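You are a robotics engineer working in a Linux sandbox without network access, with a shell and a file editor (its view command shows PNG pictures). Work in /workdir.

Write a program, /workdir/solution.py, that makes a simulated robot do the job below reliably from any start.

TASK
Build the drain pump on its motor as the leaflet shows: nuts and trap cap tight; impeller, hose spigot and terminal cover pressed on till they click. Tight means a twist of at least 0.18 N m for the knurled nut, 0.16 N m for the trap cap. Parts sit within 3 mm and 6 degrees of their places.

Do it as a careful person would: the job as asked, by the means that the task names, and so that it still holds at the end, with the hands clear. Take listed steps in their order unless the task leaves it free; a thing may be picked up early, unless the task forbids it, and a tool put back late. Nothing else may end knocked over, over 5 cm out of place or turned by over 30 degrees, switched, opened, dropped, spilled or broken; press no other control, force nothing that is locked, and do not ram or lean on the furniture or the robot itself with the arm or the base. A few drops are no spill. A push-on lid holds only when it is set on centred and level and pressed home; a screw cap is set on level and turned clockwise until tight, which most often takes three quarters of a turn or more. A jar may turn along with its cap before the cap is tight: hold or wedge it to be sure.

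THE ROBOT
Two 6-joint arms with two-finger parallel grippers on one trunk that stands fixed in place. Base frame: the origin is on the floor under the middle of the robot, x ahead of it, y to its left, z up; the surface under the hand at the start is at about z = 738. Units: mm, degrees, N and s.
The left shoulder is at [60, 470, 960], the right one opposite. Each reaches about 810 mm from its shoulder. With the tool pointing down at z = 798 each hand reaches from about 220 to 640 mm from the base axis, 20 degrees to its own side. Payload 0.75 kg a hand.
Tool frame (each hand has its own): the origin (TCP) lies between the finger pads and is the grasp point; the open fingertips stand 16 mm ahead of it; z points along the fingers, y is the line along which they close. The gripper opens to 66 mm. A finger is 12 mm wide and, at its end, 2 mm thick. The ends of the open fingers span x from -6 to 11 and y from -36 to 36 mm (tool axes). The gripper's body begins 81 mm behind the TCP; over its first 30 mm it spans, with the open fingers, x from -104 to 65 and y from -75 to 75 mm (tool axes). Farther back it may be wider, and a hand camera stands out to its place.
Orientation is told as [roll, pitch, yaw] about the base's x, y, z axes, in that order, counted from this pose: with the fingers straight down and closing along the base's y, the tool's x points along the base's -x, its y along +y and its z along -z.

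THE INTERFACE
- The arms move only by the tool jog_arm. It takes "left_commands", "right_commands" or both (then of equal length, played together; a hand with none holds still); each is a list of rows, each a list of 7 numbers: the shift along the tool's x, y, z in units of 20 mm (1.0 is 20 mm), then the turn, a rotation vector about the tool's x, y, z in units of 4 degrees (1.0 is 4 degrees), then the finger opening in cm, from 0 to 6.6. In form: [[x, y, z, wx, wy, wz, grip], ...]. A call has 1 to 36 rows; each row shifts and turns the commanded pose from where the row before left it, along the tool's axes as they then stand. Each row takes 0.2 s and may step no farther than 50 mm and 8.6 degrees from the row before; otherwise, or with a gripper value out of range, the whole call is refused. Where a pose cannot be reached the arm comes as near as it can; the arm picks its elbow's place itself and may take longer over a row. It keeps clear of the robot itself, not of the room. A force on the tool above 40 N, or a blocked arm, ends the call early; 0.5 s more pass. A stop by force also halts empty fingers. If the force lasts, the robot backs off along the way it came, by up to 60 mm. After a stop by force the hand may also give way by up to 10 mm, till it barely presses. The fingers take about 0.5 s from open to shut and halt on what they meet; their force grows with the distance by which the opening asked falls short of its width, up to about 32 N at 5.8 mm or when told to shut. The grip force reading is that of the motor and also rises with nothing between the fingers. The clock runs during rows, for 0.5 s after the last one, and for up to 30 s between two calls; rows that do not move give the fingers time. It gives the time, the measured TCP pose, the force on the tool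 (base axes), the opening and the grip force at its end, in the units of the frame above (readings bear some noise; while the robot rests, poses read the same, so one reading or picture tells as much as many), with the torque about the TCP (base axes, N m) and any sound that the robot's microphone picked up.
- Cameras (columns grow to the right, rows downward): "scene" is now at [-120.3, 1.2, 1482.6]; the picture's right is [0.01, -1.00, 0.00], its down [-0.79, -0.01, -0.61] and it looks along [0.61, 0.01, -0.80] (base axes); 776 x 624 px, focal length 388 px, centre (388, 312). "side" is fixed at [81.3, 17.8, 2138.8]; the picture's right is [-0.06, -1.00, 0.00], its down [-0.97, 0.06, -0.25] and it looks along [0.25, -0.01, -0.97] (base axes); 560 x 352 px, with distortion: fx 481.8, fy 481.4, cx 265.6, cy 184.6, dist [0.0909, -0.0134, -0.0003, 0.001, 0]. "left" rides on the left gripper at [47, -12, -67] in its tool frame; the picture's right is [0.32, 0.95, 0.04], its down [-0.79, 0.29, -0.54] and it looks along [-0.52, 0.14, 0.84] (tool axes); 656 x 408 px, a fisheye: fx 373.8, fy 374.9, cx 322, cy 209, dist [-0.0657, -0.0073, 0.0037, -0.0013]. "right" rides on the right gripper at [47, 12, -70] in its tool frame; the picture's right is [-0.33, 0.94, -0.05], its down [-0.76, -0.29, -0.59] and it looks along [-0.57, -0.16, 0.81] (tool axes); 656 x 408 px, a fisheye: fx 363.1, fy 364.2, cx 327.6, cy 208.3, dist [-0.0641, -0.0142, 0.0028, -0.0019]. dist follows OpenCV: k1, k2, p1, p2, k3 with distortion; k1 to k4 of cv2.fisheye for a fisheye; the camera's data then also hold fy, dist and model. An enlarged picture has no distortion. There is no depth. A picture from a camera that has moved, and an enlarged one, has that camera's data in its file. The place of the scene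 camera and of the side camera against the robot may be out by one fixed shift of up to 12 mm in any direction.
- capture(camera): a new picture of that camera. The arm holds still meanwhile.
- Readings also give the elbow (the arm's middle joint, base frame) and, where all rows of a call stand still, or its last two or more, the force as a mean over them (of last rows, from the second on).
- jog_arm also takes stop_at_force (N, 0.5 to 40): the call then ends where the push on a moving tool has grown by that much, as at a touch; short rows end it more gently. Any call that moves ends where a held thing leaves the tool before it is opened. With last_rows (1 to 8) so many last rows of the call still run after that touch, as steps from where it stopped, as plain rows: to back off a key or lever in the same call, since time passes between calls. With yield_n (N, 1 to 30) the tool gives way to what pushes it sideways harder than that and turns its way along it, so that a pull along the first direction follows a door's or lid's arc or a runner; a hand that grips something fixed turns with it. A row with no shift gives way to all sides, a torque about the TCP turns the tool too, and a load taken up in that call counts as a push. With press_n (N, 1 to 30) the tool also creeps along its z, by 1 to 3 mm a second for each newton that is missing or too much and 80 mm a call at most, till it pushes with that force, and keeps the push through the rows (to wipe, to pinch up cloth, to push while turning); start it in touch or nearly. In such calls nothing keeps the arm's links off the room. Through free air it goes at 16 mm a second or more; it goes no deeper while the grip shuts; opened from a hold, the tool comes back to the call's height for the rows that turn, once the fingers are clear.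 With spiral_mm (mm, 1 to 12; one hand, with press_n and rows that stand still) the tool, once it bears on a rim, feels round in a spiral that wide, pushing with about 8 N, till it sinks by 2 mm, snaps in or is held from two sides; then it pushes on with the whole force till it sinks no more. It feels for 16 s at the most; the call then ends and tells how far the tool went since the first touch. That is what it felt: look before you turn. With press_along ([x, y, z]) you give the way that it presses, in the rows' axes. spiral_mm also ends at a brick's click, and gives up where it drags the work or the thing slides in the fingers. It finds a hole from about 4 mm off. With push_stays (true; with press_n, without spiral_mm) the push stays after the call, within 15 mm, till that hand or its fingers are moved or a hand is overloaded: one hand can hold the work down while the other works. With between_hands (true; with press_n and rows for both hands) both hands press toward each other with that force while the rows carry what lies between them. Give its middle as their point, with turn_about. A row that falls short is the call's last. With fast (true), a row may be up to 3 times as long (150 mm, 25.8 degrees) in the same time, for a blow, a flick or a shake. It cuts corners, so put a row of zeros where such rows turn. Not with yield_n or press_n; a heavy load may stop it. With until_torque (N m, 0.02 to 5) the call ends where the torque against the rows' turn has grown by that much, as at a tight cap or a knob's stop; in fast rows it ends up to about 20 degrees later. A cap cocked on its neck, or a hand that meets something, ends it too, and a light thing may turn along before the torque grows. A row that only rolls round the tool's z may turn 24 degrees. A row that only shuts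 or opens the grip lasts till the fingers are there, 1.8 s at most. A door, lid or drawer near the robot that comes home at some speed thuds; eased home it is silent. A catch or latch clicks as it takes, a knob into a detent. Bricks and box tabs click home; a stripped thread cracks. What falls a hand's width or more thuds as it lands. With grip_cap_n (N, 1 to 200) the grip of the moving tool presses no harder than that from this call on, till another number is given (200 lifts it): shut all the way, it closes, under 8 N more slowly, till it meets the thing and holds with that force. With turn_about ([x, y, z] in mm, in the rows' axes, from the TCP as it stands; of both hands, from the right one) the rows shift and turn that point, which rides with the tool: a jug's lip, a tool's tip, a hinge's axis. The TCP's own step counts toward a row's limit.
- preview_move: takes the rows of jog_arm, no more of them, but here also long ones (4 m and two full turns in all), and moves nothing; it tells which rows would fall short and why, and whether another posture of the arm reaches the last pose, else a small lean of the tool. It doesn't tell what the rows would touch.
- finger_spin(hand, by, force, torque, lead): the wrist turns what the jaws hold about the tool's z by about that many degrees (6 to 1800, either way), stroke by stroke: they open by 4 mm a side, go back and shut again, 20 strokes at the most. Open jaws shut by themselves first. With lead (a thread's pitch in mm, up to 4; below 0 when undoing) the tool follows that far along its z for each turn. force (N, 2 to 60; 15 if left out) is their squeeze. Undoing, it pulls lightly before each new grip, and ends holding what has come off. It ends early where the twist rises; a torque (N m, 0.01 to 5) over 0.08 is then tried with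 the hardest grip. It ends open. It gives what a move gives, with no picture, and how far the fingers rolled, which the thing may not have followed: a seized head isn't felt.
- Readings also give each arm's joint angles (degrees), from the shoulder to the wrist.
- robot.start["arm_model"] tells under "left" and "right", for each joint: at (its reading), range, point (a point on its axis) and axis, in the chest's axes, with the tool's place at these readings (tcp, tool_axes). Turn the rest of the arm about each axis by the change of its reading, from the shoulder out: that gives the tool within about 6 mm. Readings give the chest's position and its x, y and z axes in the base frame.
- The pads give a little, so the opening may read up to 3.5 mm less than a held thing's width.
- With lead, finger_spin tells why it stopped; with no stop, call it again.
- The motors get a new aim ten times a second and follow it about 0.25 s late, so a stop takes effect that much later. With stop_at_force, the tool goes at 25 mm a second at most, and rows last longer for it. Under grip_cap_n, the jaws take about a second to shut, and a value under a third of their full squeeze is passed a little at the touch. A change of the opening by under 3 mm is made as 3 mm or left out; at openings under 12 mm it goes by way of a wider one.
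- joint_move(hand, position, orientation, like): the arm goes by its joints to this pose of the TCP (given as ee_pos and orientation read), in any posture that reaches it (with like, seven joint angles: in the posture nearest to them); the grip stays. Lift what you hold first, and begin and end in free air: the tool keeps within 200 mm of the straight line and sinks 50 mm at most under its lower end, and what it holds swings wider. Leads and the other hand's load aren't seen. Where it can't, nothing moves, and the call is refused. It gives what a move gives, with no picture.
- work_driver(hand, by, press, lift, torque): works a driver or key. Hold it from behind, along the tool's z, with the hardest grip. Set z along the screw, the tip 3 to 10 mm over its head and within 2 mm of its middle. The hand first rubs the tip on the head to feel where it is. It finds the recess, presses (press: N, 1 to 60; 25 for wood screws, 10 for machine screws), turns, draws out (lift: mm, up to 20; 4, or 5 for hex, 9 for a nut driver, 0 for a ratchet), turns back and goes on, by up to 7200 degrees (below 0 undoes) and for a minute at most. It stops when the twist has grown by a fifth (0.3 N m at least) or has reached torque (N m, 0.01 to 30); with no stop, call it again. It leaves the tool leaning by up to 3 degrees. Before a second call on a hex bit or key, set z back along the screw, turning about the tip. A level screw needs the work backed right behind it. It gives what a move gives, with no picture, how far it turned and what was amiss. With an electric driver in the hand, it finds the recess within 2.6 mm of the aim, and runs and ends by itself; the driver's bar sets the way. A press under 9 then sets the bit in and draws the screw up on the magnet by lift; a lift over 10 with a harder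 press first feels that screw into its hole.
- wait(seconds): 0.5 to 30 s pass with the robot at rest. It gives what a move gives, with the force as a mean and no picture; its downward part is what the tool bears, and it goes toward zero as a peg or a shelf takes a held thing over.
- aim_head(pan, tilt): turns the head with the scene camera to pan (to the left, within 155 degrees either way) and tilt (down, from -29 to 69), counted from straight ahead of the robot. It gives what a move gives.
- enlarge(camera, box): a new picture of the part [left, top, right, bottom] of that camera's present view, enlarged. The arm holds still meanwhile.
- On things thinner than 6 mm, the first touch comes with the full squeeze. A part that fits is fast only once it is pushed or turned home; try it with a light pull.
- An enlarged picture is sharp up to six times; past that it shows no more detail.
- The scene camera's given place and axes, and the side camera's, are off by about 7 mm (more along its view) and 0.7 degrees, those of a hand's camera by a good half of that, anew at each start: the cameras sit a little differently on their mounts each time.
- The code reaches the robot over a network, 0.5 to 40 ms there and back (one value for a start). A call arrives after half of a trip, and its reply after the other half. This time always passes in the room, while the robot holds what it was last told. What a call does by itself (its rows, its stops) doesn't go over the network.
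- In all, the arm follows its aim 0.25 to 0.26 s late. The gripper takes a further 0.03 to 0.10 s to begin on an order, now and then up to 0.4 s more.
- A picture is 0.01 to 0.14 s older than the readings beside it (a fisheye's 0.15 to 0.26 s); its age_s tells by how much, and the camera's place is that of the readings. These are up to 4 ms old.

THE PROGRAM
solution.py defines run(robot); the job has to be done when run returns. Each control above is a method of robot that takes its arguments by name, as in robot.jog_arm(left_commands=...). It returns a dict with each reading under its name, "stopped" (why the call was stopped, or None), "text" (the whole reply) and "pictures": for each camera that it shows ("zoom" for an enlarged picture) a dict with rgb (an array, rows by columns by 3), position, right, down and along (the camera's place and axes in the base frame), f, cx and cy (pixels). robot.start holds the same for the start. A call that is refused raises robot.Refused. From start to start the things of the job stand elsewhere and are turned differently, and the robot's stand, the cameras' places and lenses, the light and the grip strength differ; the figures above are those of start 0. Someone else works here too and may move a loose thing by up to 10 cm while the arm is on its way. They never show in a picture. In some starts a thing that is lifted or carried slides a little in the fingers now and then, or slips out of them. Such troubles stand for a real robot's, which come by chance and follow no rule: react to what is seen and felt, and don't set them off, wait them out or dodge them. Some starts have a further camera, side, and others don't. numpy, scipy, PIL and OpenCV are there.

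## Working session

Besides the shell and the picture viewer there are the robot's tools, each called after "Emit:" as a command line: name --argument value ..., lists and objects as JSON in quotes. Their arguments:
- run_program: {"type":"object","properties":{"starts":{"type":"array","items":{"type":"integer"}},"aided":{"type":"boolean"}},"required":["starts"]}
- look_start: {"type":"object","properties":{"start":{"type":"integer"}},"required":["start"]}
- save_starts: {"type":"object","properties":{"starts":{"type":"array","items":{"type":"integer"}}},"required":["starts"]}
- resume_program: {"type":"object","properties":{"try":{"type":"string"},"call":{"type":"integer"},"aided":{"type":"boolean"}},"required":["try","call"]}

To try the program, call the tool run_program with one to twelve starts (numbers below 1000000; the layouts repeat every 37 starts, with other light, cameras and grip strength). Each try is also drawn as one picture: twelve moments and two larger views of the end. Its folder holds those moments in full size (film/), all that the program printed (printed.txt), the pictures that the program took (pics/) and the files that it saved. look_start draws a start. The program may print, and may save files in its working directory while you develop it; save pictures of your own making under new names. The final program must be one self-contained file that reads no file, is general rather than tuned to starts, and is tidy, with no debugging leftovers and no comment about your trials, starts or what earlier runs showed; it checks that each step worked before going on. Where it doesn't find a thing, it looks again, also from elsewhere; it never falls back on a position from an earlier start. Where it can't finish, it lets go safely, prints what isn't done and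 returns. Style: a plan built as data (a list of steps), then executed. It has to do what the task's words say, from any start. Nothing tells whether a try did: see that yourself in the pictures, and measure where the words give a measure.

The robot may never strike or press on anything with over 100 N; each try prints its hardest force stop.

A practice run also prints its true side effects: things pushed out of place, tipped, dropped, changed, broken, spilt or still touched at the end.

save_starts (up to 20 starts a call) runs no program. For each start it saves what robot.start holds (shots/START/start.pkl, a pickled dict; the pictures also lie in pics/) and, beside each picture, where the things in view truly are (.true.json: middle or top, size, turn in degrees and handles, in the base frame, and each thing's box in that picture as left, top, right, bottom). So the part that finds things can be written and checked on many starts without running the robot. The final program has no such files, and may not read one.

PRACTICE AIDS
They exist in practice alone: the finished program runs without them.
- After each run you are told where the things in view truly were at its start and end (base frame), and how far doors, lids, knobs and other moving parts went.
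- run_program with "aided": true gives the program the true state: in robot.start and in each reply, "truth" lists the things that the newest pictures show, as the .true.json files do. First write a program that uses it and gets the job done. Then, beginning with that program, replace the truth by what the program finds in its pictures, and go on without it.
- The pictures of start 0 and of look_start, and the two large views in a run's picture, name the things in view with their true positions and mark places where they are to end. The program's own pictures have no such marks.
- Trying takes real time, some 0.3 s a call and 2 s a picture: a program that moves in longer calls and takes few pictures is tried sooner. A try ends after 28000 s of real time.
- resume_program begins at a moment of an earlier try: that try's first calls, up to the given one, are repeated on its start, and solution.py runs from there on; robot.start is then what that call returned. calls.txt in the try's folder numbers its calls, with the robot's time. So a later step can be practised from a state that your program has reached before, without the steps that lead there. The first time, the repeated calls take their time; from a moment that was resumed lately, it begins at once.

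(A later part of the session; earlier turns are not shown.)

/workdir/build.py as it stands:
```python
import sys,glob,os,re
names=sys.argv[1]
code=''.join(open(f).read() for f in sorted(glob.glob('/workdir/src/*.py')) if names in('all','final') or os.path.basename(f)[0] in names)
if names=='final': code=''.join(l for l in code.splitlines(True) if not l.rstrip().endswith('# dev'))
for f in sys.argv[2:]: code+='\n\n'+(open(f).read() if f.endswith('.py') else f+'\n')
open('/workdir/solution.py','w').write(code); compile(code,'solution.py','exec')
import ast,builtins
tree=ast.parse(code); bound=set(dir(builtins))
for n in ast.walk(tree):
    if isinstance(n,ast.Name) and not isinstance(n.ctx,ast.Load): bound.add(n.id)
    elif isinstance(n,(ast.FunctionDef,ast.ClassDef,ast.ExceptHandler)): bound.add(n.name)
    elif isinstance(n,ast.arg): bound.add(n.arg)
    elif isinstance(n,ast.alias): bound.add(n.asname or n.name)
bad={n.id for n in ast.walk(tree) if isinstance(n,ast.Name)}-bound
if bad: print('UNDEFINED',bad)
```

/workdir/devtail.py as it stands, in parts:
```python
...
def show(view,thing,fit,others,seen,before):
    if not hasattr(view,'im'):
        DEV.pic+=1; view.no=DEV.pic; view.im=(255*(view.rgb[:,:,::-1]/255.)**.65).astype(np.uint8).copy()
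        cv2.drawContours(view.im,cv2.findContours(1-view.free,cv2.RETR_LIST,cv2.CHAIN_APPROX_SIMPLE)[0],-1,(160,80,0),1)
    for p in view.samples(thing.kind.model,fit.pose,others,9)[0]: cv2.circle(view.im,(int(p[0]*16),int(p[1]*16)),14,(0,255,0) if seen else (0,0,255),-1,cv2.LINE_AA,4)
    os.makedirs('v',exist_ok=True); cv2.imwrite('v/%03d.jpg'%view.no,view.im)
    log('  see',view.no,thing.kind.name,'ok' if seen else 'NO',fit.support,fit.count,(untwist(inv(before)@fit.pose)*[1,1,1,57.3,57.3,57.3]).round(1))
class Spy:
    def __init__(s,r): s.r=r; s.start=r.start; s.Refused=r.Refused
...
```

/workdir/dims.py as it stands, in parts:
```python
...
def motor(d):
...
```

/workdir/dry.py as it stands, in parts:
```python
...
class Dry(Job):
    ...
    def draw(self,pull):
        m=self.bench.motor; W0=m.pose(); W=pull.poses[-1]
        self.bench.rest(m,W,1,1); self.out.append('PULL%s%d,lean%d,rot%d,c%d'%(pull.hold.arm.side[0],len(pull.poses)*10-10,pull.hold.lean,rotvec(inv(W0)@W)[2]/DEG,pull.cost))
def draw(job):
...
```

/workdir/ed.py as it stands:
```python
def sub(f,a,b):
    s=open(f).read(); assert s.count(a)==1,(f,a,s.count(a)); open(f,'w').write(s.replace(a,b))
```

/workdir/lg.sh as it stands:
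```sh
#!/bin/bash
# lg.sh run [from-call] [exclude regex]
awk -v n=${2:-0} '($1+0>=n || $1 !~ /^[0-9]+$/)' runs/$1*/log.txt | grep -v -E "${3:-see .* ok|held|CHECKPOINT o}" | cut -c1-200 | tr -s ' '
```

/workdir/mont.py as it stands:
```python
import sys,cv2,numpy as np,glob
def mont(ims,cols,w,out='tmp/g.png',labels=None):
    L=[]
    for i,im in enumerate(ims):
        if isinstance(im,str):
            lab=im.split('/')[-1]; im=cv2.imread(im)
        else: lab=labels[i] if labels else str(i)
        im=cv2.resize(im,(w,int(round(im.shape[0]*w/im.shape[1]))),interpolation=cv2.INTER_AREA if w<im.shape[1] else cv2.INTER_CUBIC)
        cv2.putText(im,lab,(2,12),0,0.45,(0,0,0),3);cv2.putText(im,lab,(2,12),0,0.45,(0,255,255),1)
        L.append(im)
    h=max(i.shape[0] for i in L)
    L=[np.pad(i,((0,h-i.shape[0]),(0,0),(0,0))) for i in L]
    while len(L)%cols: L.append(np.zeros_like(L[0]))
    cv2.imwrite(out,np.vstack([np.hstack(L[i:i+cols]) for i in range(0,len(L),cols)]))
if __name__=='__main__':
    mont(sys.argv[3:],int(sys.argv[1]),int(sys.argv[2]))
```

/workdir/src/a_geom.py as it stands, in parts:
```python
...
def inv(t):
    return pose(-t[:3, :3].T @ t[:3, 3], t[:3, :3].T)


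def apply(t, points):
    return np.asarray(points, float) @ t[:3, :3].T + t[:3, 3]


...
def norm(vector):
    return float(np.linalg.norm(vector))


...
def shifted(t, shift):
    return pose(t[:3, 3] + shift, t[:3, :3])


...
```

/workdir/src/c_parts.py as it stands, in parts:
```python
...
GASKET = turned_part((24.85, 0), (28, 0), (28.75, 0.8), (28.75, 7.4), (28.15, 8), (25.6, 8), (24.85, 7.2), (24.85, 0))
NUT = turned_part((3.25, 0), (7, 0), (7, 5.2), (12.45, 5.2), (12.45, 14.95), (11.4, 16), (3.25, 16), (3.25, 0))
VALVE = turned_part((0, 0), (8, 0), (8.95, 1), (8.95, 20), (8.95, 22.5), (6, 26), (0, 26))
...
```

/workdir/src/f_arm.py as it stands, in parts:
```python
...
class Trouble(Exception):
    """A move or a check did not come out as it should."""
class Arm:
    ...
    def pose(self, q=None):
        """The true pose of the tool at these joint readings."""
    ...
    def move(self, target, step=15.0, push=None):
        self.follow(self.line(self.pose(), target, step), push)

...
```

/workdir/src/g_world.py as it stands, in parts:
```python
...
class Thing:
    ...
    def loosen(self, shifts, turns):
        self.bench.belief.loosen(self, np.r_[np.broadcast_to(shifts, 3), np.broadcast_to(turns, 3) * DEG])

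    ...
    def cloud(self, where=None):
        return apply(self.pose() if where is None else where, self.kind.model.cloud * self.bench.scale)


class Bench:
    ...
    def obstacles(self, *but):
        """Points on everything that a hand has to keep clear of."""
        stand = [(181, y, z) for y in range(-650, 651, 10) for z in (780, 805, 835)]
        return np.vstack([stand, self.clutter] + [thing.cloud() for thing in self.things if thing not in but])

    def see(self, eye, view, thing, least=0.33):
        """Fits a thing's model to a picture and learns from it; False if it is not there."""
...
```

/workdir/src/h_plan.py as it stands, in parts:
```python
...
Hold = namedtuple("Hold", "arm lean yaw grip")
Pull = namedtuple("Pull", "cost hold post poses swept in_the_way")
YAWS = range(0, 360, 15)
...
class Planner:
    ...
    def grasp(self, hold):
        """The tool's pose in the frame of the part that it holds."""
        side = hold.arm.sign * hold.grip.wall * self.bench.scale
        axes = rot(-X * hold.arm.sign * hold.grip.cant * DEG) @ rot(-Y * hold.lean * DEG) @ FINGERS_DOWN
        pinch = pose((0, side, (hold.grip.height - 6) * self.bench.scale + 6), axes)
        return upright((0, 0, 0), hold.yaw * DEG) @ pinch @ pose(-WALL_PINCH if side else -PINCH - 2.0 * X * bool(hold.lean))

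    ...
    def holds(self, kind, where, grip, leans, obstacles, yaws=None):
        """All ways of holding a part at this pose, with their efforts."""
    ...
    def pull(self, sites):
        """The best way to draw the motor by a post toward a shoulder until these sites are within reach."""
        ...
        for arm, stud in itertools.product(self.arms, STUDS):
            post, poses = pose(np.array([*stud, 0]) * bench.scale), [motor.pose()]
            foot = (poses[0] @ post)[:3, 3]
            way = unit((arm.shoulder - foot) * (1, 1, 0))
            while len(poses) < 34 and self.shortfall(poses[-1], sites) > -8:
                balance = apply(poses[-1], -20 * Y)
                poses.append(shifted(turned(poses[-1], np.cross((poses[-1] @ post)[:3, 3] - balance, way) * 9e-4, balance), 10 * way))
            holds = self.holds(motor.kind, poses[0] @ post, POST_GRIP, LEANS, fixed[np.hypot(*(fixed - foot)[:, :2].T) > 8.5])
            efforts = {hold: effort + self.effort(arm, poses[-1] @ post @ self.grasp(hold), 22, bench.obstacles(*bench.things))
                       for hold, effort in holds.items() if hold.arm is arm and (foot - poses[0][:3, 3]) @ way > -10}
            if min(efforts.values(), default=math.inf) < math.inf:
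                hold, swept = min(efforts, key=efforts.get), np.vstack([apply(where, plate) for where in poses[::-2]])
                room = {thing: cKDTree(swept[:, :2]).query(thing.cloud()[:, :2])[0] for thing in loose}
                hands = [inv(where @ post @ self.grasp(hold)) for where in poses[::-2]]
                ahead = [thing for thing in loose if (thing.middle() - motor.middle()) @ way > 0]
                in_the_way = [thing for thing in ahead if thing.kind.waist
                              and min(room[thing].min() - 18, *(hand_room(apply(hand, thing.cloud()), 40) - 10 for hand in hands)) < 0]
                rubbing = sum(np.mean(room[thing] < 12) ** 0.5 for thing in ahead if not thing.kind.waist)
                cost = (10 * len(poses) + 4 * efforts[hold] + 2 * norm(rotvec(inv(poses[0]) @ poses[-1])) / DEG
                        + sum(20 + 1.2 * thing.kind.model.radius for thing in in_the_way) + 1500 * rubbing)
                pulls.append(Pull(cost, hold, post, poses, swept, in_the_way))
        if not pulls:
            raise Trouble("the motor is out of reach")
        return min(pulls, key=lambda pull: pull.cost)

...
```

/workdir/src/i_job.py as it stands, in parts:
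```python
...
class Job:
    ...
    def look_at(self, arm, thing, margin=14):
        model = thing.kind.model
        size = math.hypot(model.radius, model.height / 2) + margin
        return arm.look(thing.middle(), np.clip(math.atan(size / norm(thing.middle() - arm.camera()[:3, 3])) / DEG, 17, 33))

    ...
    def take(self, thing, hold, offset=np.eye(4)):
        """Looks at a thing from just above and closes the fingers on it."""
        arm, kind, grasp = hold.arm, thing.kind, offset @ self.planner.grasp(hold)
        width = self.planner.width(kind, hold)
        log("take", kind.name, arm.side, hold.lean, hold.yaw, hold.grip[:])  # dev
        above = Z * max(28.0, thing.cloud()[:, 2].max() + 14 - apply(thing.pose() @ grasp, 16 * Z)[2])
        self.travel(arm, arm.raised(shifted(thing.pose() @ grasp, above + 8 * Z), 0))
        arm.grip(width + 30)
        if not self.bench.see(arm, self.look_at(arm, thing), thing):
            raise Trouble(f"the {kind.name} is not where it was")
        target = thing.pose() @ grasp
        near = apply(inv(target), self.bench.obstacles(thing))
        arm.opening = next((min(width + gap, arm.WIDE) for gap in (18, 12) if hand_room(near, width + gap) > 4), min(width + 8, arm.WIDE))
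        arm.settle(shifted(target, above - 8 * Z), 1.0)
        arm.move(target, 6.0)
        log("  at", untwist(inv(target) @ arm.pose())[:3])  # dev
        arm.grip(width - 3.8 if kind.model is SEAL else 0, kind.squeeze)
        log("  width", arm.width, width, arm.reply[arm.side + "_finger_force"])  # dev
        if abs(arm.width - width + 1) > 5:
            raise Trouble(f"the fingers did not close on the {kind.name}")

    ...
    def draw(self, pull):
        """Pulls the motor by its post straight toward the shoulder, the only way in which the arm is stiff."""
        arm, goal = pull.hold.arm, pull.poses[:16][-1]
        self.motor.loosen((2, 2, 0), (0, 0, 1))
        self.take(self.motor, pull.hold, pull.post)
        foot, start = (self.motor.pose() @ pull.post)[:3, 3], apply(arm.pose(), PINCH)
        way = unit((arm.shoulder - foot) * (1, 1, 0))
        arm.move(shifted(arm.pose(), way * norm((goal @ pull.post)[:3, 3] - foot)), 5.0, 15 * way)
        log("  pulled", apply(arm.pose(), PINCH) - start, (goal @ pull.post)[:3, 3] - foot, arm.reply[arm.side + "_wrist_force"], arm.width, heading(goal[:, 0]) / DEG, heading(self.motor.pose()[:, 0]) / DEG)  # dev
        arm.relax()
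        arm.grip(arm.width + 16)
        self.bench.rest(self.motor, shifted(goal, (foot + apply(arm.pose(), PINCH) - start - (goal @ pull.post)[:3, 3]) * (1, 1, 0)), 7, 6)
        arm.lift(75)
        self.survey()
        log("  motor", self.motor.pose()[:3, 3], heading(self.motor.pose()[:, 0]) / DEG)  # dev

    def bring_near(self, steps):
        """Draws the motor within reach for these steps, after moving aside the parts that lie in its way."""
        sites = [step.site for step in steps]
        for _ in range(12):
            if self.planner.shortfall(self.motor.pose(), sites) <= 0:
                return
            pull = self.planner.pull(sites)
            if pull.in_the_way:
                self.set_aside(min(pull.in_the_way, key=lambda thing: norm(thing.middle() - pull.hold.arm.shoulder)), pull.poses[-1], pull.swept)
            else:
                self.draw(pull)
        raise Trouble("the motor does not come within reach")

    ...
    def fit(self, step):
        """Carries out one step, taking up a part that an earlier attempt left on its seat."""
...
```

View /workdir/tmp/g.png

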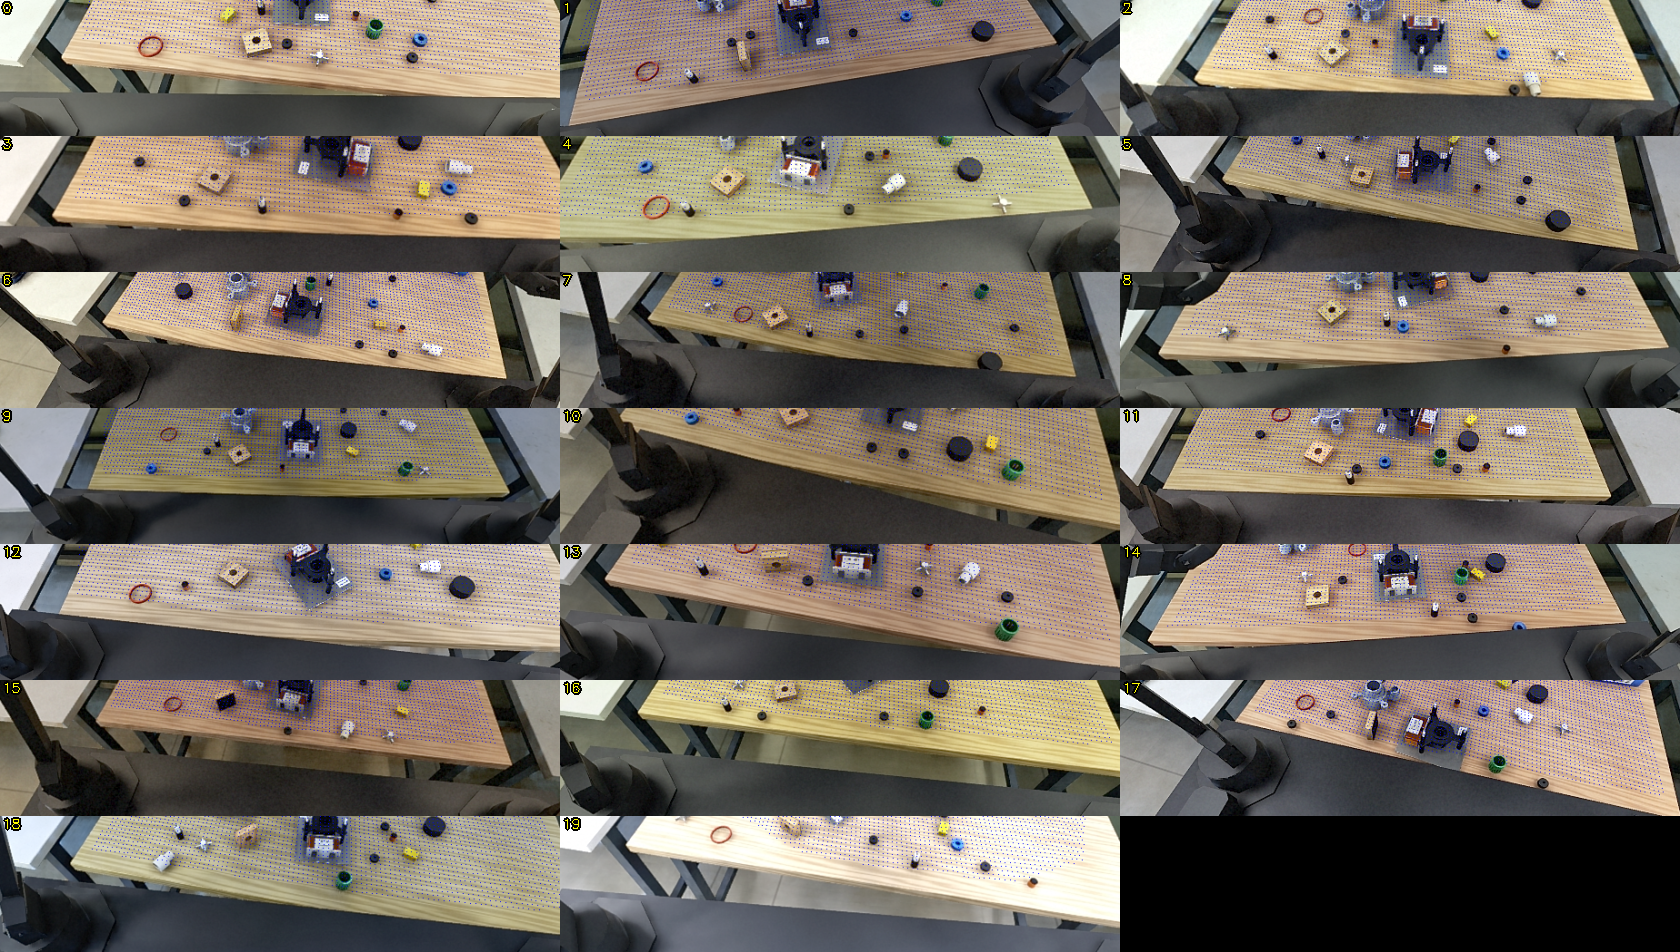

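```bash
cd /workdir && python - <<'E'
from ed import sub
sub('src/h_plan.py','''Pull = namedtuple("Pull", "cost hold post poses swept in_the_way")''','''Pull = namedtuple("Pull", "cost hold post stage goal swept in_the_way")''')
sub('src/h_plan.py','''            efforts = {hold: effort + self.effort(arm, poses[-1] @ post @ self.grasp(hold), 22, bench.obstacles(*bench.things))
                       for hold, effort in holds.items() if hold.arm is arm and (foot - poses[0][:3, 3]) @ way > -10}
            if min(efforts.values(), default=math.inf) < math.inf:
                hold, swept = min(efforts, key=efforts.get), np.vstack([apply(where, plate) for where in poses[::-2]])
                room = {thing: cKDTree(swept[:, :2]).query(thing.cloud()[:, :2])[0] for thing in loose}
                hands = [inv(where @ post @ self.grasp(hold)) for where in poses[::-2]]
''','''            efforts, stages = {}, {}
            for hold in (hold for hold in holds if hold.arm is arm and (foot - poses[0][:3, 3]) @ way > -10):
                # The post creeps out of fingers that close across the pull, so these draw it a short way only.
                tool = poses[0] @ post @ self.grasp(hold)
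                across = abs(np.cross(way, tool[:3, 1])[2])
                stages[hold] = [shifted(tool, 10 * i * way) for i in range(min(len(poses), 16 if across < 0.55 else 7))]
                efforts[hold] = holds[hold] + 15 * across ** 2 + self.effort(arm, stages[hold][-1], 22, bench.obstacles(*bench.things))
            if min(efforts.values(), default=math.inf) < math.inf:
                hold, swept = min(efforts, key=efforts.get), np.vstack([apply(where, plate) for where in poses[::-2]])
                room = {thing: cKDTree(swept[:, :2]).query(thing.cloud()[:, :2])[0] for thing in loose}
                hands = [inv(tool) for tool in stages[hold][::-2]]
''')
sub('src/h_plan.py','Pull(cost, hold, post, poses, swept, in_the_way)','Pull(cost, hold, post, poses[len(stages[hold]) - 1], poses[-1], swept, in_the_way)')
sub('src/i_job.py','''pull.hold.arm, pull.poses[:16][-1]
        self.motor.loosen((2, 2, 0), (0, 0, 1))
''','''pull.hold.arm, pull.stage
''')
sub('src/i_job.py','''        arm.move(shifted(arm.pose(), way * norm((goal @ pull.post)[:3, 3] - foot)), 5.0, 15 * way)
''','''        try:
            arm.move(shifted(arm.pose(), way * norm((goal @ pull.post)[:3, 3] - foot)), 5.0, 15 * way)
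        except Trouble as trouble:
            print(f"The pull ended early: {trouble}.")
''')
sub('src/i_job.py','pull.poses[-1], pull.swept','pull.goal, pull.swept')
sub('src/i_job.py','''        if not self.bench.see(arm, self.look_at(arm, thing), thing):
            raise Trouble(f"the {kind.name} is not where it was")
''','''        view = self.look_at(arm, thing)
        for play in (1.5, 4):
            thing.loosen((play, play, 0), (0, 0, 1.5 * play))
            if self.bench.see(arm, view, thing):
                break
        else:
            raise Trouble(f"the {kind.name} is not where it was")
''')
sub('src/c_parts.py','(12.45, 5.2), (12.45, 14.95), (11.4, 16)','(12.15, 5.2), (12.15, 14.95), (11.1, 16)')
sub('devtail.py',""".round(1))
class Spy""",""".round(1),'range',100*(norm(apply(fit.pose,Z*thing.kind.model.height/2))/norm(apply(before,Z*thing.kind.model.height/2))-1),type(thing.parent).__name__,round(norm(before[:3,3])))
class Spy""")
sub('dry.py','W=pull.poses[-1]','W=pull.stage')
sub('dry.py','len(pull.poses)*10-10','norm((W-W0)[:3,3])')
E
python dry.py 0 1 10 16 19 3 && python build.py all devtail.py "run=guarded(spied(run))"; free -m
```

```text
0 12s r0 r0 r0 r0 r15 PULLr112,lean15,rot-25,c209 |rot R28 |sea R |imp R |rin l0 R |hou L50 |nut R |nut R |nut R |val R |spi l90 l-40 R |str R |cap R |cov l15 R-20
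1 10s r0 PULLr85,lean0,rot-17,c152 |rot L15 |sea R15 |imp r28 R |rin L |hou L15 |nut R |nut l0 R |nut l0 R |val R |spi r90 r52 R |str R |cap R |cov R-20
10 10s l0 l0 l0 PULLl103,lean0,rot26,c194 |rot L |sea L |imp L |rin L |hou L |nut L |nut L |nut L |val L |spi r105 r-40 L |str r0 L |cap r0 L |cov r0 L20
16 10s r0 r0 r0 PULLr60,lean28,rot2,c357 PULLr150,lean0,rot3,c261 PULLr70,lean0,rot0,c100 |rot l0 R |sea R15 |imp l0 R |rin l0 R |hou L40 |nut R |nut R |nut l0 R |val R |spi r62 r52 R |str R |cap R |cov R-20
19 8s r0 r0 r0 r0 r90 PULLr58,lean46,rot-3,c346 PULLr148,lean34,rot-4,c256 PULLr39,lean0,rot0,c70 |rot R |sea R15 |imp l0 R |rin L |hou L28 |nut R |nut R |nut R |val R |spi r52 R |str R15 |cap l0 R |cov R-20
3 3s PULLr31,lean0,rot5,c68 |rot R |sea R |imp r15 R |rin l0 R |hou L50 |nut R |nut l0 R |nut l0 R |val R |spi r52 R |str R |cap R |cov R12
               total        used        free      shared  buff/cache   available
Mem:            3984         357        3436          13         421        3627
Swap:              0           0           0
```

Emit:
run_program --starts '[1,2,3,10,16,19]' --aided true

```text
start 1: the program ran to its end; ended at 1334 s after 974 calls; force stops 0; side effects: none; picture: runs/040_start1/film.png
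truly, at the start (base frame, mm): pump motor middle [409.0, -9.0, 798.0], turned 90.0 degrees; magnet rotor middle [287.0, 277.0, 774.0], turned -37.0 degrees; shaft seal middle [383.0, -306.0, 751.0]; gasket ring middle [336.0, 397.0, 747.0]; pump housing middle [528.0, 209.0, 780.0], turned 87.0 degrees; check valve middle [539.0, -285.0, 756.0], turned -9.0 degrees; coin strainer middle [422.0, -414.0, 763.0], turned -139.0 degrees; impeller middle [569.0, -31.0, 754.0], turned -152.0 degrees; knurled nut middle [397.0, 132.0, 751.0], turned 165.0 degrees; knurled nut middle [353.0, -145.0, 751.0], turned 133.0 degrees; knurled nut middle [382.0, 183.0, 751.0], turned 50.0 degrees; hose spigot middle [530.0, -141.0, 759.0], turned -50.0 degrees; trap cap middle [291.0, -495.0, 757.0], turned -15.0 degrees; terminal cover middle [466.0, -344.0, 753.0], turned -106.0 degrees; rotor block middle [319.0, 147.0, 772.0], turned 97.0 degrees; leaflet middle [749.0, -11.0, 878.0], turned -83.0 degrees
truly, at the end (base frame, mm): pump motor middle [326.0, -105.0, 798.0], turned 78.0 degrees; magnet rotor middle [314.0, -102.0, 789.0], turned 42.0 degrees; shaft seal middle [315.0, -103.0, 798.0]; gasket ring middle [313.0, -102.0, 799.0]; pump housing middle [303.0, -94.0, 831.0], turned 78.0 degrees; check valve middle [297.0, -46.0, 844.0], turned 116.0 degrees; coin strainer middle [313.0, -102.0, 860.0], turned -92.0 degrees; impeller middle [314.0, -102.0, 821.0], turned -109.0 degrees; knurled nut middle [356.0, -64.0, 849.0], turned 91.0 degrees; knurled nut middle [258.0, -91.0, 849.0], turned 15.0 degrees; knurled nut middle [336.0, -155.0, 849.0], turned -126.0 degrees; hose spigot middle [297.0, -45.0, 856.0], turned 0.0 degrees; trap cap middle [314.0,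 -102.0, 870.0], turned 154.0 degrees; terminal cover middle [381.0, -117.0, 797.0], turned -101.0 degrees
Trouble: the fingers did not close on the housing.
Trouble: the fingers did not close on the housing.
The pump is built.

start 2: the program ran to its end; ended at 515 s after 336 calls; force stops 0; side effects: dp gasket is still touched; picture: runs/040_start2/film.png
truly, at the start (base frame, mm): pump motor middle [366.0, -43.0, 806.0], turned 87.0 degrees; magnet rotor middle [317.0, 391.0, 778.0], turned 15.0 degrees; shaft seal middle [345.0, -280.0, 752.0]; gasket ring middle [475.0, 308.0, 747.0]; pump housing middle [489.0, 125.0, 785.0], turned 82.0 degrees; check valve middle [366.0, 96.0, 758.0], turned -90.0 degrees; coin strainer middle [572.0, -119.0, 765.0], turned -45.0 degrees; impeller middle [342.0, -441.0, 755.0], turned 41.0 degrees; knurled nut middle [451.0, 443.0, 752.0], turned 34.0 degrees; knurled nut middle [403.0, 191.0, 752.0], turned 102.0 degrees; knurled nut middle [231.0, -289.0, 752.0], turned -34.0 degrees; hose spigot middle [244.0, -339.0, 761.0], turned -176.0 degrees; trap cap middle [558.0, -414.0, 759.0], turned 13.0 degrees; terminal cover middle [417.0, -258.0, 754.0], turned 31.0 degrees; rotor block middle [331.0, 216.0, 754.0], turned -129.0 degrees
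truly, at the end (base frame, mm): pump motor middle [378.0, 93.0, 806.0], turned 83.0 degrees; magnet rotor middle [365.0, 95.0, 795.0], turned 24.0 degrees; shaft seal middle [366.0, 94.0, 806.0]; gasket ring middle [278.0, 494.0, 1020.0]; pump housing middle [517.0, 163.0, 785.0], turned 75.0 degrees; check valve middle [374.0, 189.0, 753.0], turned -131.0 degrees; coin strainer middle [572.0, -119.0, 765.0], turned -45.0 degrees; impeller middle [365.0, 95.0, 831.0], turned 62.0 degrees; knurled nut middle [451.0, 443.0, 752.0], turned 34.0 degrees; knurled nut middle [406.0, 196.0, 752.0], turned 96.0 degrees; knurled nut middle [231.0, -289.0, 752.0], turned -34.0 degrees; hose spigot middle [244.0, -339.0, 761.0], turned -176.0 degrees; trap cap middle [558.0, -414.0, 759.0], turned 13.0 degrees; terminal cover middle [417.0, -258.0, 754.0], turned 31.0 degrees; rotor block middle [330.0, 229.0, 754.0], turned -127.0 degrees
Trouble: the gasket ring is not in the hand as it was.
Trouble: the gasket ring is not in the hand as it was.
Trouble: no gasket ring in sight.
Trouble: the gasket ring is not in the hand as it was.
Giving up: too many attempts have failed.
Not fitted: gasket ring, housing, knurled nut, knurled nut, knurled nut, check valve, hose spigot, coin strainer, trap cap, terminal cover

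start 3: the program ran to its end; ended at 364 s after 252 calls; force stops 0; side effects: dp rotor on the floor; picture: runs/040_start3/film.png
truly, at the start (base frame, mm): pump motor middle [430.0, -120.0, 794.0], turned -15.0 degrees; magnet rotor middle [274.0, 63.0, 767.0], turned -72.0 degrees; shaft seal middle [341.0, -390.0, 741.0]; gasket ring middle [542.0, 294.0, 737.0]; pump housing middle [477.0, 124.0, 774.0], turned -124.0 degrees; check valve middle [267.0, -251.0, 747.0], turned 22.0 degrees; coin strainer middle [545.0, -430.0, 755.0], turned 48.0 degrees; impeller middle [625.0, -284.0, 745.0], turned 90.0 degrees; knurled nut middle [290.0, 251.0, 742.0], turned -4.0 degrees; knurled nut middle [402.0, 394.0, 742.0], turned 14.0 degrees; knurled nut middle [261.0, -416.0, 742.0], turned -173.0 degrees; hose spigot middle [395.0, -429.0, 751.0], turned 76.0 degrees; trap cap middle [489.0, -327.0, 749.0], turned -98.0 degrees; terminal cover middle [333.0, -325.0, 744.0], turned -19.0 degrees; rotor block middle [353.0, 186.0, 744.0], turned -115.0 degrees; leaflet middle [728.0, 9.0, 874.0], turned -95.0 degrees
truly, at the end (base frame, mm): pump motor middle [380.0, -159.0, 794.0], turned -3.0 degrees; magnet rotor middle [283.0, 180.0, 4.0], turned -67.0 degrees; shaft seal middle [341.0, -390.0, 741.0]; gasket ring middle [542.0, 294.0, 737.0]; pump housing middle [477.0, 124.0, 774.0], turned -124.0 degrees; check valve middle [267.0, -251.0, 747.0], turned 22.0 degrees; coin strainer middle [545.0, -430.0, 755.0], turned 48.0 degrees; impeller middle [625.0, -284.0, 745.0], turned 90.0 degrees; knurled nut middle [290.0, 251.0, 742.0], turned -4.0 degrees; knurled nut middle [402.0, 394.0, 742.0], turned 14.0 degrees; knurled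 nut middle [261.0, -416.0, 742.0], turned -173.0 degrees; hose spigot middle [395.0, -429.0, 751.0], turned 76.0 degrees; trap cap middle [489.0, -327.0, 749.0], turned -98.0 degrees; terminal cover middle [333.0, -325.0, 744.0], turned -19.0 degrees
Trouble: the right arm was stopped in row 3 (right hand): the held thing left the tool; the commanded pose is now the measured one.
Trouble: no magnet rotor in sight.
Trouble: no magnet rotor in sight.
Trouble: no magnet rotor in sight.
Giving up: too many attempts have failed.
Not fitted: magnet rotor, shaft seal, impeller, gasket ring, housing, knurled nut, knurled nut, knurled nut, check valve, hose spigot, coin strainer, trap cap, terminal cover

start 10: the program ran to its end; ended at 648 s after 429 calls; force stops 0; side effects: dp gasket is still touched; picture: runs/040_start10/film.png
truly, at the start (base frame, mm): pump motor middle [493.0, 59.0, 800.0], turned 85.0 degrees; magnet rotor middle [389.0, 615.0, 774.0], turned -77.0 degrees; shaft seal middle [286.0, 569.0, 749.0]; gasket ring middle [567.0, 473.0, 744.0]; pump housing middle [537.0, 327.0, 780.0], turned 94.0 degrees; check valve middle [339.0, 462.0, 754.0], turned -115.0 degrees; coin strainer middle [348.0, -236.0, 761.0], turned -136.0 degrees; impeller middle [584.0, 200.0, 752.0], turned 10.0 degrees; knurled nut middle [443.0, 210.0, 749.0], turned -63.0 degrees; knurled nut middle [326.0, 92.0, 749.0], turned -79.0 degrees; knurled nut middle [330.0, 14.0, 749.0], turned 24.0 degrees; hose spigot middle [519.0, -92.0, 758.0], turned 142.0 degrees; trap cap middle [378.0, -114.0, 756.0], turned -101.0 degrees; terminal cover middle [416.0, -188.0, 751.0], turned -10.0 degrees; rotor block middle [370.0, 314.0, 751.0], turned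 -44.0 degrees
truly, at the end (base frame, mm): pump motor middle [392.0, 145.0, 800.0], turned 97.0 degrees; magnet rotor middle [379.0, 143.0, 790.0], turned -129.0 degrees; shaft seal middle [378.0, 142.0, 800.0]; gasket ring middle [284.0, 530.0, 1021.0]; pump housing middle [539.0, 326.0, 780.0], turned 92.0 degrees; check valve middle [339.0, 462.0, 754.0], turned -115.0 degrees; coin strainer middle [348.0, -236.0, 761.0], turned -136.0 degrees; impeller middle [379.0, 143.0, 824.0], turned 67.0 degrees; knurled nut middle [432.0, 432.0, 749.0], turned -47.0 degrees; knurled nut middle [504.0, 640.0, 749.0], turned -110.0 degrees; knurled nut middle [298.0, -37.0, 749.0], turned 99.0 degrees; hose spigot middle [519.0, -92.0, 758.0], turned 142.0 degrees; trap cap middle [378.0, -114.0, 756.0], turned -101.0 degrees; terminal cover middle [416.0, -188.0, 751.0], turned -10.0 degrees; rotor block middle [370.0, 314.0, 751.0], turned -44.0 degrees
Trouble: the left arm was stopped in row 21 (left hand): the held thing left the tool; the commanded pose is now the measured one.
Trouble: the gasket ring is not in the hand as it was.
Trouble: no gasket ring in sight.
Trouble: no gasket ring in sight.
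Trouble: no gasket ring in sight.
Giving up: too many attempts have failed.
Not fitted: gasket ring, housing, knurled nut, knurled nut, knurled nut, check valve, hose spigot, coin strainer, trap cap, terminal cover

start 16: the program ran to its end; ended at 706 s after 492 calls; force stops 0; side effects: none; picture: runs/040_start16/film.png
truly, at the start (base frame, mm): pump motor middle [550.0, 45.0, 794.0], turned 129.0 degrees; magnet rotor middle [362.0, 377.0, 770.0], turned 168.0 degrees; shaft seal middle [639.0, -260.0, 748.0]; gasket ring middle [519.0, 178.0, 744.0]; pump housing middle [678.0, 262.0, 776.0], turned 143.0 degrees; check valve middle [418.0, -292.0, 753.0], turned 126.0 degrees; coin strainer middle [369.0, -146.0, 759.0], turned -68.0 degrees; impeller middle [445.0, 373.0, 751.0], turned 52.0 degrees; knurled nut middle [376.0, -40.0, 748.0], turned 163.0 degrees; knurled nut middle [345.0, 278.0, 748.0], turned 140.0 degrees; knurled nut middle [562.0, -224.0, 748.0], turned -55.0 degrees; hose spigot middle [670.0, -121.0, 756.0], turned 156.0 degrees; trap cap middle [482.0, -187.0, 754.0], turned -116.0 degrees; terminal cover middle [576.0, -140.0, 750.0], turned 177.0 degrees; rotor block middle [433.0, 235.0, 750.0], turned -68.0 degrees
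truly, at the end (base frame, mm): pump motor middle [344.0, -169.0, 794.0], turned 132.0 degrees; magnet rotor middle [334.0, -175.0, 805.0], turned 147.0 degrees; shaft seal middle [338.0, -181.0, 803.0]; gasket ring middle [341.0, -171.0, 821.0]; pump housing middle [678.0, 262.0, 776.0], turned 143.0 degrees; check valve middle [418.0, -292.0, 753.0], turned 126.0 degrees; coin strainer middle [500.0, -336.0, 759.0], turned -113.0 degrees; impeller middle [350.0, -202.0, 807.0], turned 27.0 degrees; knurled nut middle [525.0, -429.0, 748.0], turned 118.0 degrees; knurled nut middle [345.0, 278.0, 748.0], turned 140.0 degrees; knurled nut middle [562.0, -224.0, 748.0], turned -55.0 degrees; hose spigot middle [670.0, -121.0, 756.0], turned 156.0 degrees; trap cap middle [403.0, -393.0, 754.0], turned -71.0 degrees; terminal cover middle [576.0, -140.0, 750.0], turned 177.0 degrees; rotor block middle [433.0, 235.0, 750.0], turned -68.0 degrees
Trouble: the motor is not where it was.
Trouble: the gasket ring is not on its seat.
Trouble: the gasket ring is not on its seat.
Trouble: the gasket ring is not where it was.
Trouble: the gasket ring is not where it was.
Giving up: too many attempts have failed.
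Not fitted: gasket ring, housing, knurled nut, knurled nut, knurled nut, check valve, hose spigot, coin strainer, trap cap, terminal cover

start 19: the program ran to its end; ended at 830 s after 544 calls; force stops 0; side effects: dp gasket is still touched; picture: runs/040_start19/film.png
truly, at the start (base frame, mm): pump motor middle [560.0, 68.0, 784.0], turned 44.0 degrees; magnet rotor middle [351.0, -122.0, 761.0], turned 150.0 degrees; shaft seal middle [416.0, -233.0, 738.0]; gasket ring middle [400.0, 375.0, 734.0]; pump housing middle [652.0, 287.0, 766.0], turned 53.0 degrees; check valve middle [321.0, -388.0, 743.0], turned -172.0 degrees; coin strainer middle [633.0, -419.0, 749.0], turned -57.0 degrees; impeller middle [449.0, 498.0, 741.0], turned 126.0 degrees; knurled nut middle [412.0, -22.0, 738.0], turned -128.0 degrees; knurled nut middle [356.0, -290.0, 738.0], turned -99.0 degrees; knurled nut middle [513.0, -211.0, 738.0], turned -50.0 degrees; hose spigot middle [535.0, -148.0, 746.0], turned 67.0 degrees; trap cap middle [511.0, 443.0, 744.0], turned -89.0 degrees; terminal cover middle [460.0, -203.0, 740.0], turned 161.0 degrees; rotor block middle [428.0, 196.0, 759.0], turned -120.0 degrees
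truly, at the end (base frame, mm): pump motor middle [359.0, -131.0, 784.0], turned 42.0 degrees; magnet rotor middle [351.0, -122.0, 775.0], turned -171.0 degrees; shaft seal middle [353.0, -122.0, 784.0]; gasket ring middle [273.0, -503.0, 1028.0]; pump housing middle [652.0, 287.0, 766.0], turned 53.0 degrees; check valve middle [321.0, -388.0, 743.0], turned -172.0 degrees; coin strainer middle [633.0, -419.0, 749.0], turned -57.0 degrees; impeller middle [351.0, -122.0, 806.0], turned 161.0 degrees; knurled nut middle [387.0, -470.0, 738.0], turned -158.0 degrees; knurled nut middle [356.0, -290.0, 738.0], turned -99.0 degrees; knurled nut middle [513.0, -211.0, 738.0], turned -50.0 degrees; hose spigot middle [481.0, -496.0, 746.0], turned 135.0 degrees; trap cap middle [511.0, 443.0, 744.0], turned -89.0 degrees; terminal cover middle [518.0, -400.0, 740.0], turned -150.0 degrees
The pull ended early: the right arm was stopped in row 27 (right hand): the held thing left the tool; the commanded pose is now the measured one.
Trouble: the impeller is not where it was.
Trouble: the gasket ring is not in the hand as it was.
Trouble: the gasket ring is not in the hand as it was.
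Trouble: the gasket ring is not in the hand as it was.
Trouble: the gasket ring is not in the hand as it was.
Giving up: too many attempts have failed.
Not fitted: gasket ring, housing, knurled nut, knurled nut, knurled nut, check valve, hose spigot, coin strainer, trap cap, terminal cover
```

```bash
cd /workdir; ./lg.sh 040_start2 0 "see .* ok|CHECKPOINT o|found|settle" | sed -n '1,80p'; grep -h "see.*gasket" runs/040_start*/log.txt | grep Arm | cut -c1-110| tr -s ' '
```

```text
14 27 fingers 0.96 [ 4.58 0.63 -3.7 -0. -0. 0. ]
35 62 fingers 0.91 [-6.02 1.88 4.2 -0. -0. 0. ]
52 88 CHECKPOINT p call 52
52 88 take motor right 0 60 (69, 13.8, 0, 0)
59 100 at [-1.08 0.25 -0.46]
60 101 width 14.6 14.92 32.7
61 104 pulled [-31.56 -63.51 -7.55] [-13.42 -43.78 -0.13] [11.1, 15.3, -0.2] 15.6 98.53 87.12
74 116 motor [323.41 -88.29 740.37] 102.02
74 116 CHECKPOINT 0 call 74
74 116 take magnet rotor left 15 285 (50, 13, 0, 0)
80 127 at [ 1.35 -0.26 -0. ]
81 128 width 12.9 14.05 19.4
85 136 held [13.89 0.67 62.56] [-14.4 -0.87 -55.45]
87 138 held [13.72 0.73 63.14] [-14.42 -0.88 -55.44]
93 151 lowered [ 0.37 -0.68 2.61] 0.41
99 158 seated True [ 0.87 0.55 -0.31] 0.35
103 163 seated True [ 0.52 0.49 -1.29] 0.44
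103 163 TRUTH magnet rotor [ 0.9 0.6 -1. ] tilt 0 yaw 42.0 motor [334.0, -86.0] 102.0
103 163 CHECKPOINT 1 call 103
103 163 take shaft seal right 0 30 (13, 33, 0, 0)
110 178 at [-0.71 0.16 0.47]
111 180 width 30.6 35.7 3.0
115 185 held [-0.16 0.41 22.48] [ 1.42 -1.61 -57.26]
118 188 held [-0.4 0.55 22.62] [ 1.73 -1.88 -57.24]
120 192 lowered [ 0.7 -0.02 6.23] 0.05
126 200 seated True [ 1.05 -1.73 3.15] 3.09
130 204 seated True [ 1.04 -1.93 2.18] 2.44
130 204 TRUTH shaft seal [ 1.4 -1.5 0.5] tilt None yaw None motor [334.0, -86.0] 102.0
130 204 CHECKPOINT 2 call 130
130 204 take impeller right 0 315 (19.5, 16, 0, 0)
136 214 at [ 0.08 -0.05 -0.64]
137 215 width 15.8 17.32 32.9
141 222 held [-0.49 -0.09 31.42] [ -0.18 0.12 -57.3 ]
144 225 held [-0.6 -0.13 31.64] [ -0.1 0.17 -57.3 ]
150 235 lowered [ 0.41 -0.52 2.68] 0.98
151 236 push 4 [ 0.02 -0.34 1.6 ] [-3.0, -5.4, 10.4]
152 237 ! jog_arm {'heard': 'snap'}
152 237 push 7 [-0.8 0.54 0.49] [4.0, 8.2, 20.1]
158 243 seated True [-0.29 0.38 0.58] 0.41
162 248 seated True [-0.25 0.36 0.34] 0.35
162 248 TRUTH impeller [-0. 0.7 -0.6] tilt 0 yaw 80.0 motor [334.0, -86.0] 102.0
162 248 CHECKPOINT 3 call 162
162 248 take gasket ring left 0 300 (5, 4, 26.8, 15)
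170 263 at [-0.36 0.85 -2.68]
171 264 width 0.0 4.33 6.5
175 273 see 32 gasket ring NO 0.15 347 [ 4.7 -5. 3. 7.6 -6.4 -0.1] range 0.56 Arm 99
175 273 see 32 gasket ring NO 0.12 354 [ 2. -9.4 -2.6 -3.2 -10.4 1.2] range 7.77 Arm 99
175 273 TROUBLE the gasket ring is not in the hand as it was
176 273 MOVED gasket ring [480.0, 311.0, 747.0] tilt None by 442.93
198 304 take gasket ring left 0 300 (5, 4, 26.8, 15)
205 318 at [ 0.66 0.85 -0.6 ]
206 320 width 0.0 4.33 22.8
210 329 see 36 gasket ring NO 0.11 357 [ 1.4 -5.5 0.2 -2.5 -13.7 0.3] range 3.35 Arm 97
210 329 see 36 gasket ring NO 0.12 451 [ 1.8 3.7 -10.3 -19.7 -28.9 5.1] range 7.05 Arm 97
210 329 TROUBLE the gasket ring is not in the hand as it was
211 329 MOVED gasket ring [310.0, -83.0, 845.0] tilt None by 19.42
229 352 see 37 gasket ring NO 0.12 188 [-9.1 0.3 0.1 0. -0.7 0.1] range -0.59 Bench 921
238 370 see 39 knurled nut NO 0.24 76 [-0.1 -0.3 0.3 1.2 -0.2 -0.1] range -0.12 Bench 289
243 379 see 40 check valve NO 0.75 45 [ 1.6 -0.3 -5. -1.9 0.3 0. ] range 1.07 Bench 378
269 418 TROUBLE no gasket ring in sight
270 418 MOVED gasket ring [282.0, 541.0, 1019.0] tilt None by None
270 418 MOVED knurled nut [403.0, 191.0, 752.0] tilt 0 by 252.36
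284 428 see 47 knurled nut NO 0.31 53 [ 0.5 -39.8 -24.6 6.8 -0.3 -0. ] range 2.98 Bench 1132
290 441 ! jog_arm {'heard': 'thud'}
302 458 see 51 coin strainer NO 0.64 146 [-2.3 3.7 -5.5 0.5 -0.2 -0.2] range 1.93 Bench 279
315 478 take gasket ring left 0 0 (5, 4, 26.8, 15)
321 486 at [ 0.84 0.71 -0.39]
322 488 width 0.0 4.33 20.6
326 495 see 56 gasket ring NO 0.11 496 [-6.4 4.1 -4.2 9.8 -2.6 0.3] range -0.33 Arm 97
326 495 see 56 gasket ring NO 0.07 363 [ 8. 0.7 -1.6 5.1 -30.5 5. ] range 4.74 Arm 97
326 495 TROUBLE the gasket ring is not in the hand as it was
327 495 MOVED gasket ring [308.0, -78.0, 849.0] tilt None by 20.66
327 495 MOVED knurled nut [403.0, 191.0, 752.0] tilt 0 by 252.22
219 344 see 36 gasket ring ok 0.54 361 [ -1.3 2.3 -5.1 -2.5 -10.1 0.4] range 2.5 Arm 117
222 347 see 37 gasket ring ok 0.6 359 [ 0. -2.3 -5.3 -4.4 -3. 1.1] range 4.85 Arm 118
255 413 see 44 gasket ring NO 0.14 396 [-0.4 3.7 -7.8 3.5 -4.4 0.3] range 4.66 Arm 111
255 413 see 44 gasket ring NO 0.2 403 [ 0.9 4.4 -11.2 13.3 -26.9 4.5] range 7.66 Arm 111
346 512 see 50 gasket ring ok 0.47 508 [ 7.1 2.5 3.6 -10.6 8.9 -0.3] range -0.59 Arm 125
363 542 see 52 gasket ring ok 0.35 256 [ 8.9 13.1 -11. 13.8 3.1 -0.8] range 13.72 Arm 104
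366 545 see 53 gasket ring ok 0.34 266 [ 2. 2.7 4.4 9.3 0.8 -1.3] range -3.1 Arm 109
415 607 see 59 gasket ring ok 0.42 383 [ 3.6 1.7 -2.6 -4. 1.9 0.2] range 2.08 Arm 106
420 614 see 60 gasket ring NO 0.31 410 [-0.7 -2.6 4.2 6.5 -4. -1.1] range -4.59 Arm 107
420 614 see 60 gasket ring ok 0.41 404 [-1.4 -2.6 6.5 10.3 3.9 -2. ] range -6.38 Arm 107
408 626 see 58 gasket ring NO 0.04 705 [-7.3 -1.8 2.1 -0.4 13.7 -0.7] range -3.64 Arm 110
408 626 see 58 gasket ring NO 0.04 718 [-7.7 -1.7 2.6 -0.4 15.1 -2.4] range -4.14 Arm 110
442 673 see 62 gasket ring NO 0.0 622 [ 0.6 -0.3 0.3 0.9 0.9 -0. ] range 0.19 Arm 111
442 673 see 62 gasket ring NO 0.0 606 [ 1.3 0.2 0.6 0.4 2.4 -0.4] range 0.15 Arm 111
480 724 see 67 gasket ring ok 0.5 505 [ 9.9 -0.7 -7.7 8.2 5.6 -0.6] range 8.0 Arm 111
500 763 see 69 gasket ring NO 0.24 346 [ 1.1 -2.6 -7.7 8.1 -19.1 -1.1] range 3.83 Arm 121
500 763 see 69 gasket ring NO 0.46 311 [ 5. -4.6 -19.8 -13.7 -25.6 -0.9] range 12.13 Arm 121
534 810 see 73 gasket ring NO 0.1 374 [-1.8 -5.2 -1.9 5. 0.4 -0.2] range -1.35 Arm 122
534 810 see 73 gasket ring NO 0.13 346 [ 0.8 -1. -10.5 6.3 -10.6 -1.7] range 6.39 Arm 122
175 273 see 32 gasket ring NO 0.15 347 [ 4.7 -5. 3. 7.6 -6.4 -0.1] range 0.56 Arm 99
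175 273 see 32 gasket ring NO 0.12 354 [ 2. -9.4 -2.6 -3.2 -10.4 1.2] range 7.77 Arm 99
210 329 see 36 gasket ring NO 0.11 357 [ 1.4 -5.5 0.2 -2.5 -13.7 0.3] range 3.35 Arm 97
210 329 see 36 gasket ring NO 0.12 451 [ 1.8 3.7 -10.3 -19.7 -28.9 5.1] range 7.05 Arm 97
326 495 see 56 gasket ring NO 0.11 496 [-6.4 4.1 -4.2 9.8 -2.6 0.3] range -0.33 Arm 97
326 495 see 56 gasket ring NO 0.07 363 [ 8. 0.7 -1.6 5.1 -30.5 5. ] range 4.74 Arm 97
```

```bash
cd /workdir && python mont.py 4 400 runs/040_start2/v/031.jpg runs/040_start2/v/032.jpg runs/040_start2/v/036.jpg runs/040_start1/v/037.jpg runs/040_start10/v/044.jpg runs/040_start16/v/050.jpg runs/040_start16/v/053.jpg runs/040_start16/v/054.jpg runs/040_start19/v/058.jpg runs/040_start19/v/062.jpg runs/040_start19/v/067.jpg runs/040_start19/v/069.jpg
```

```text
(no output)
```

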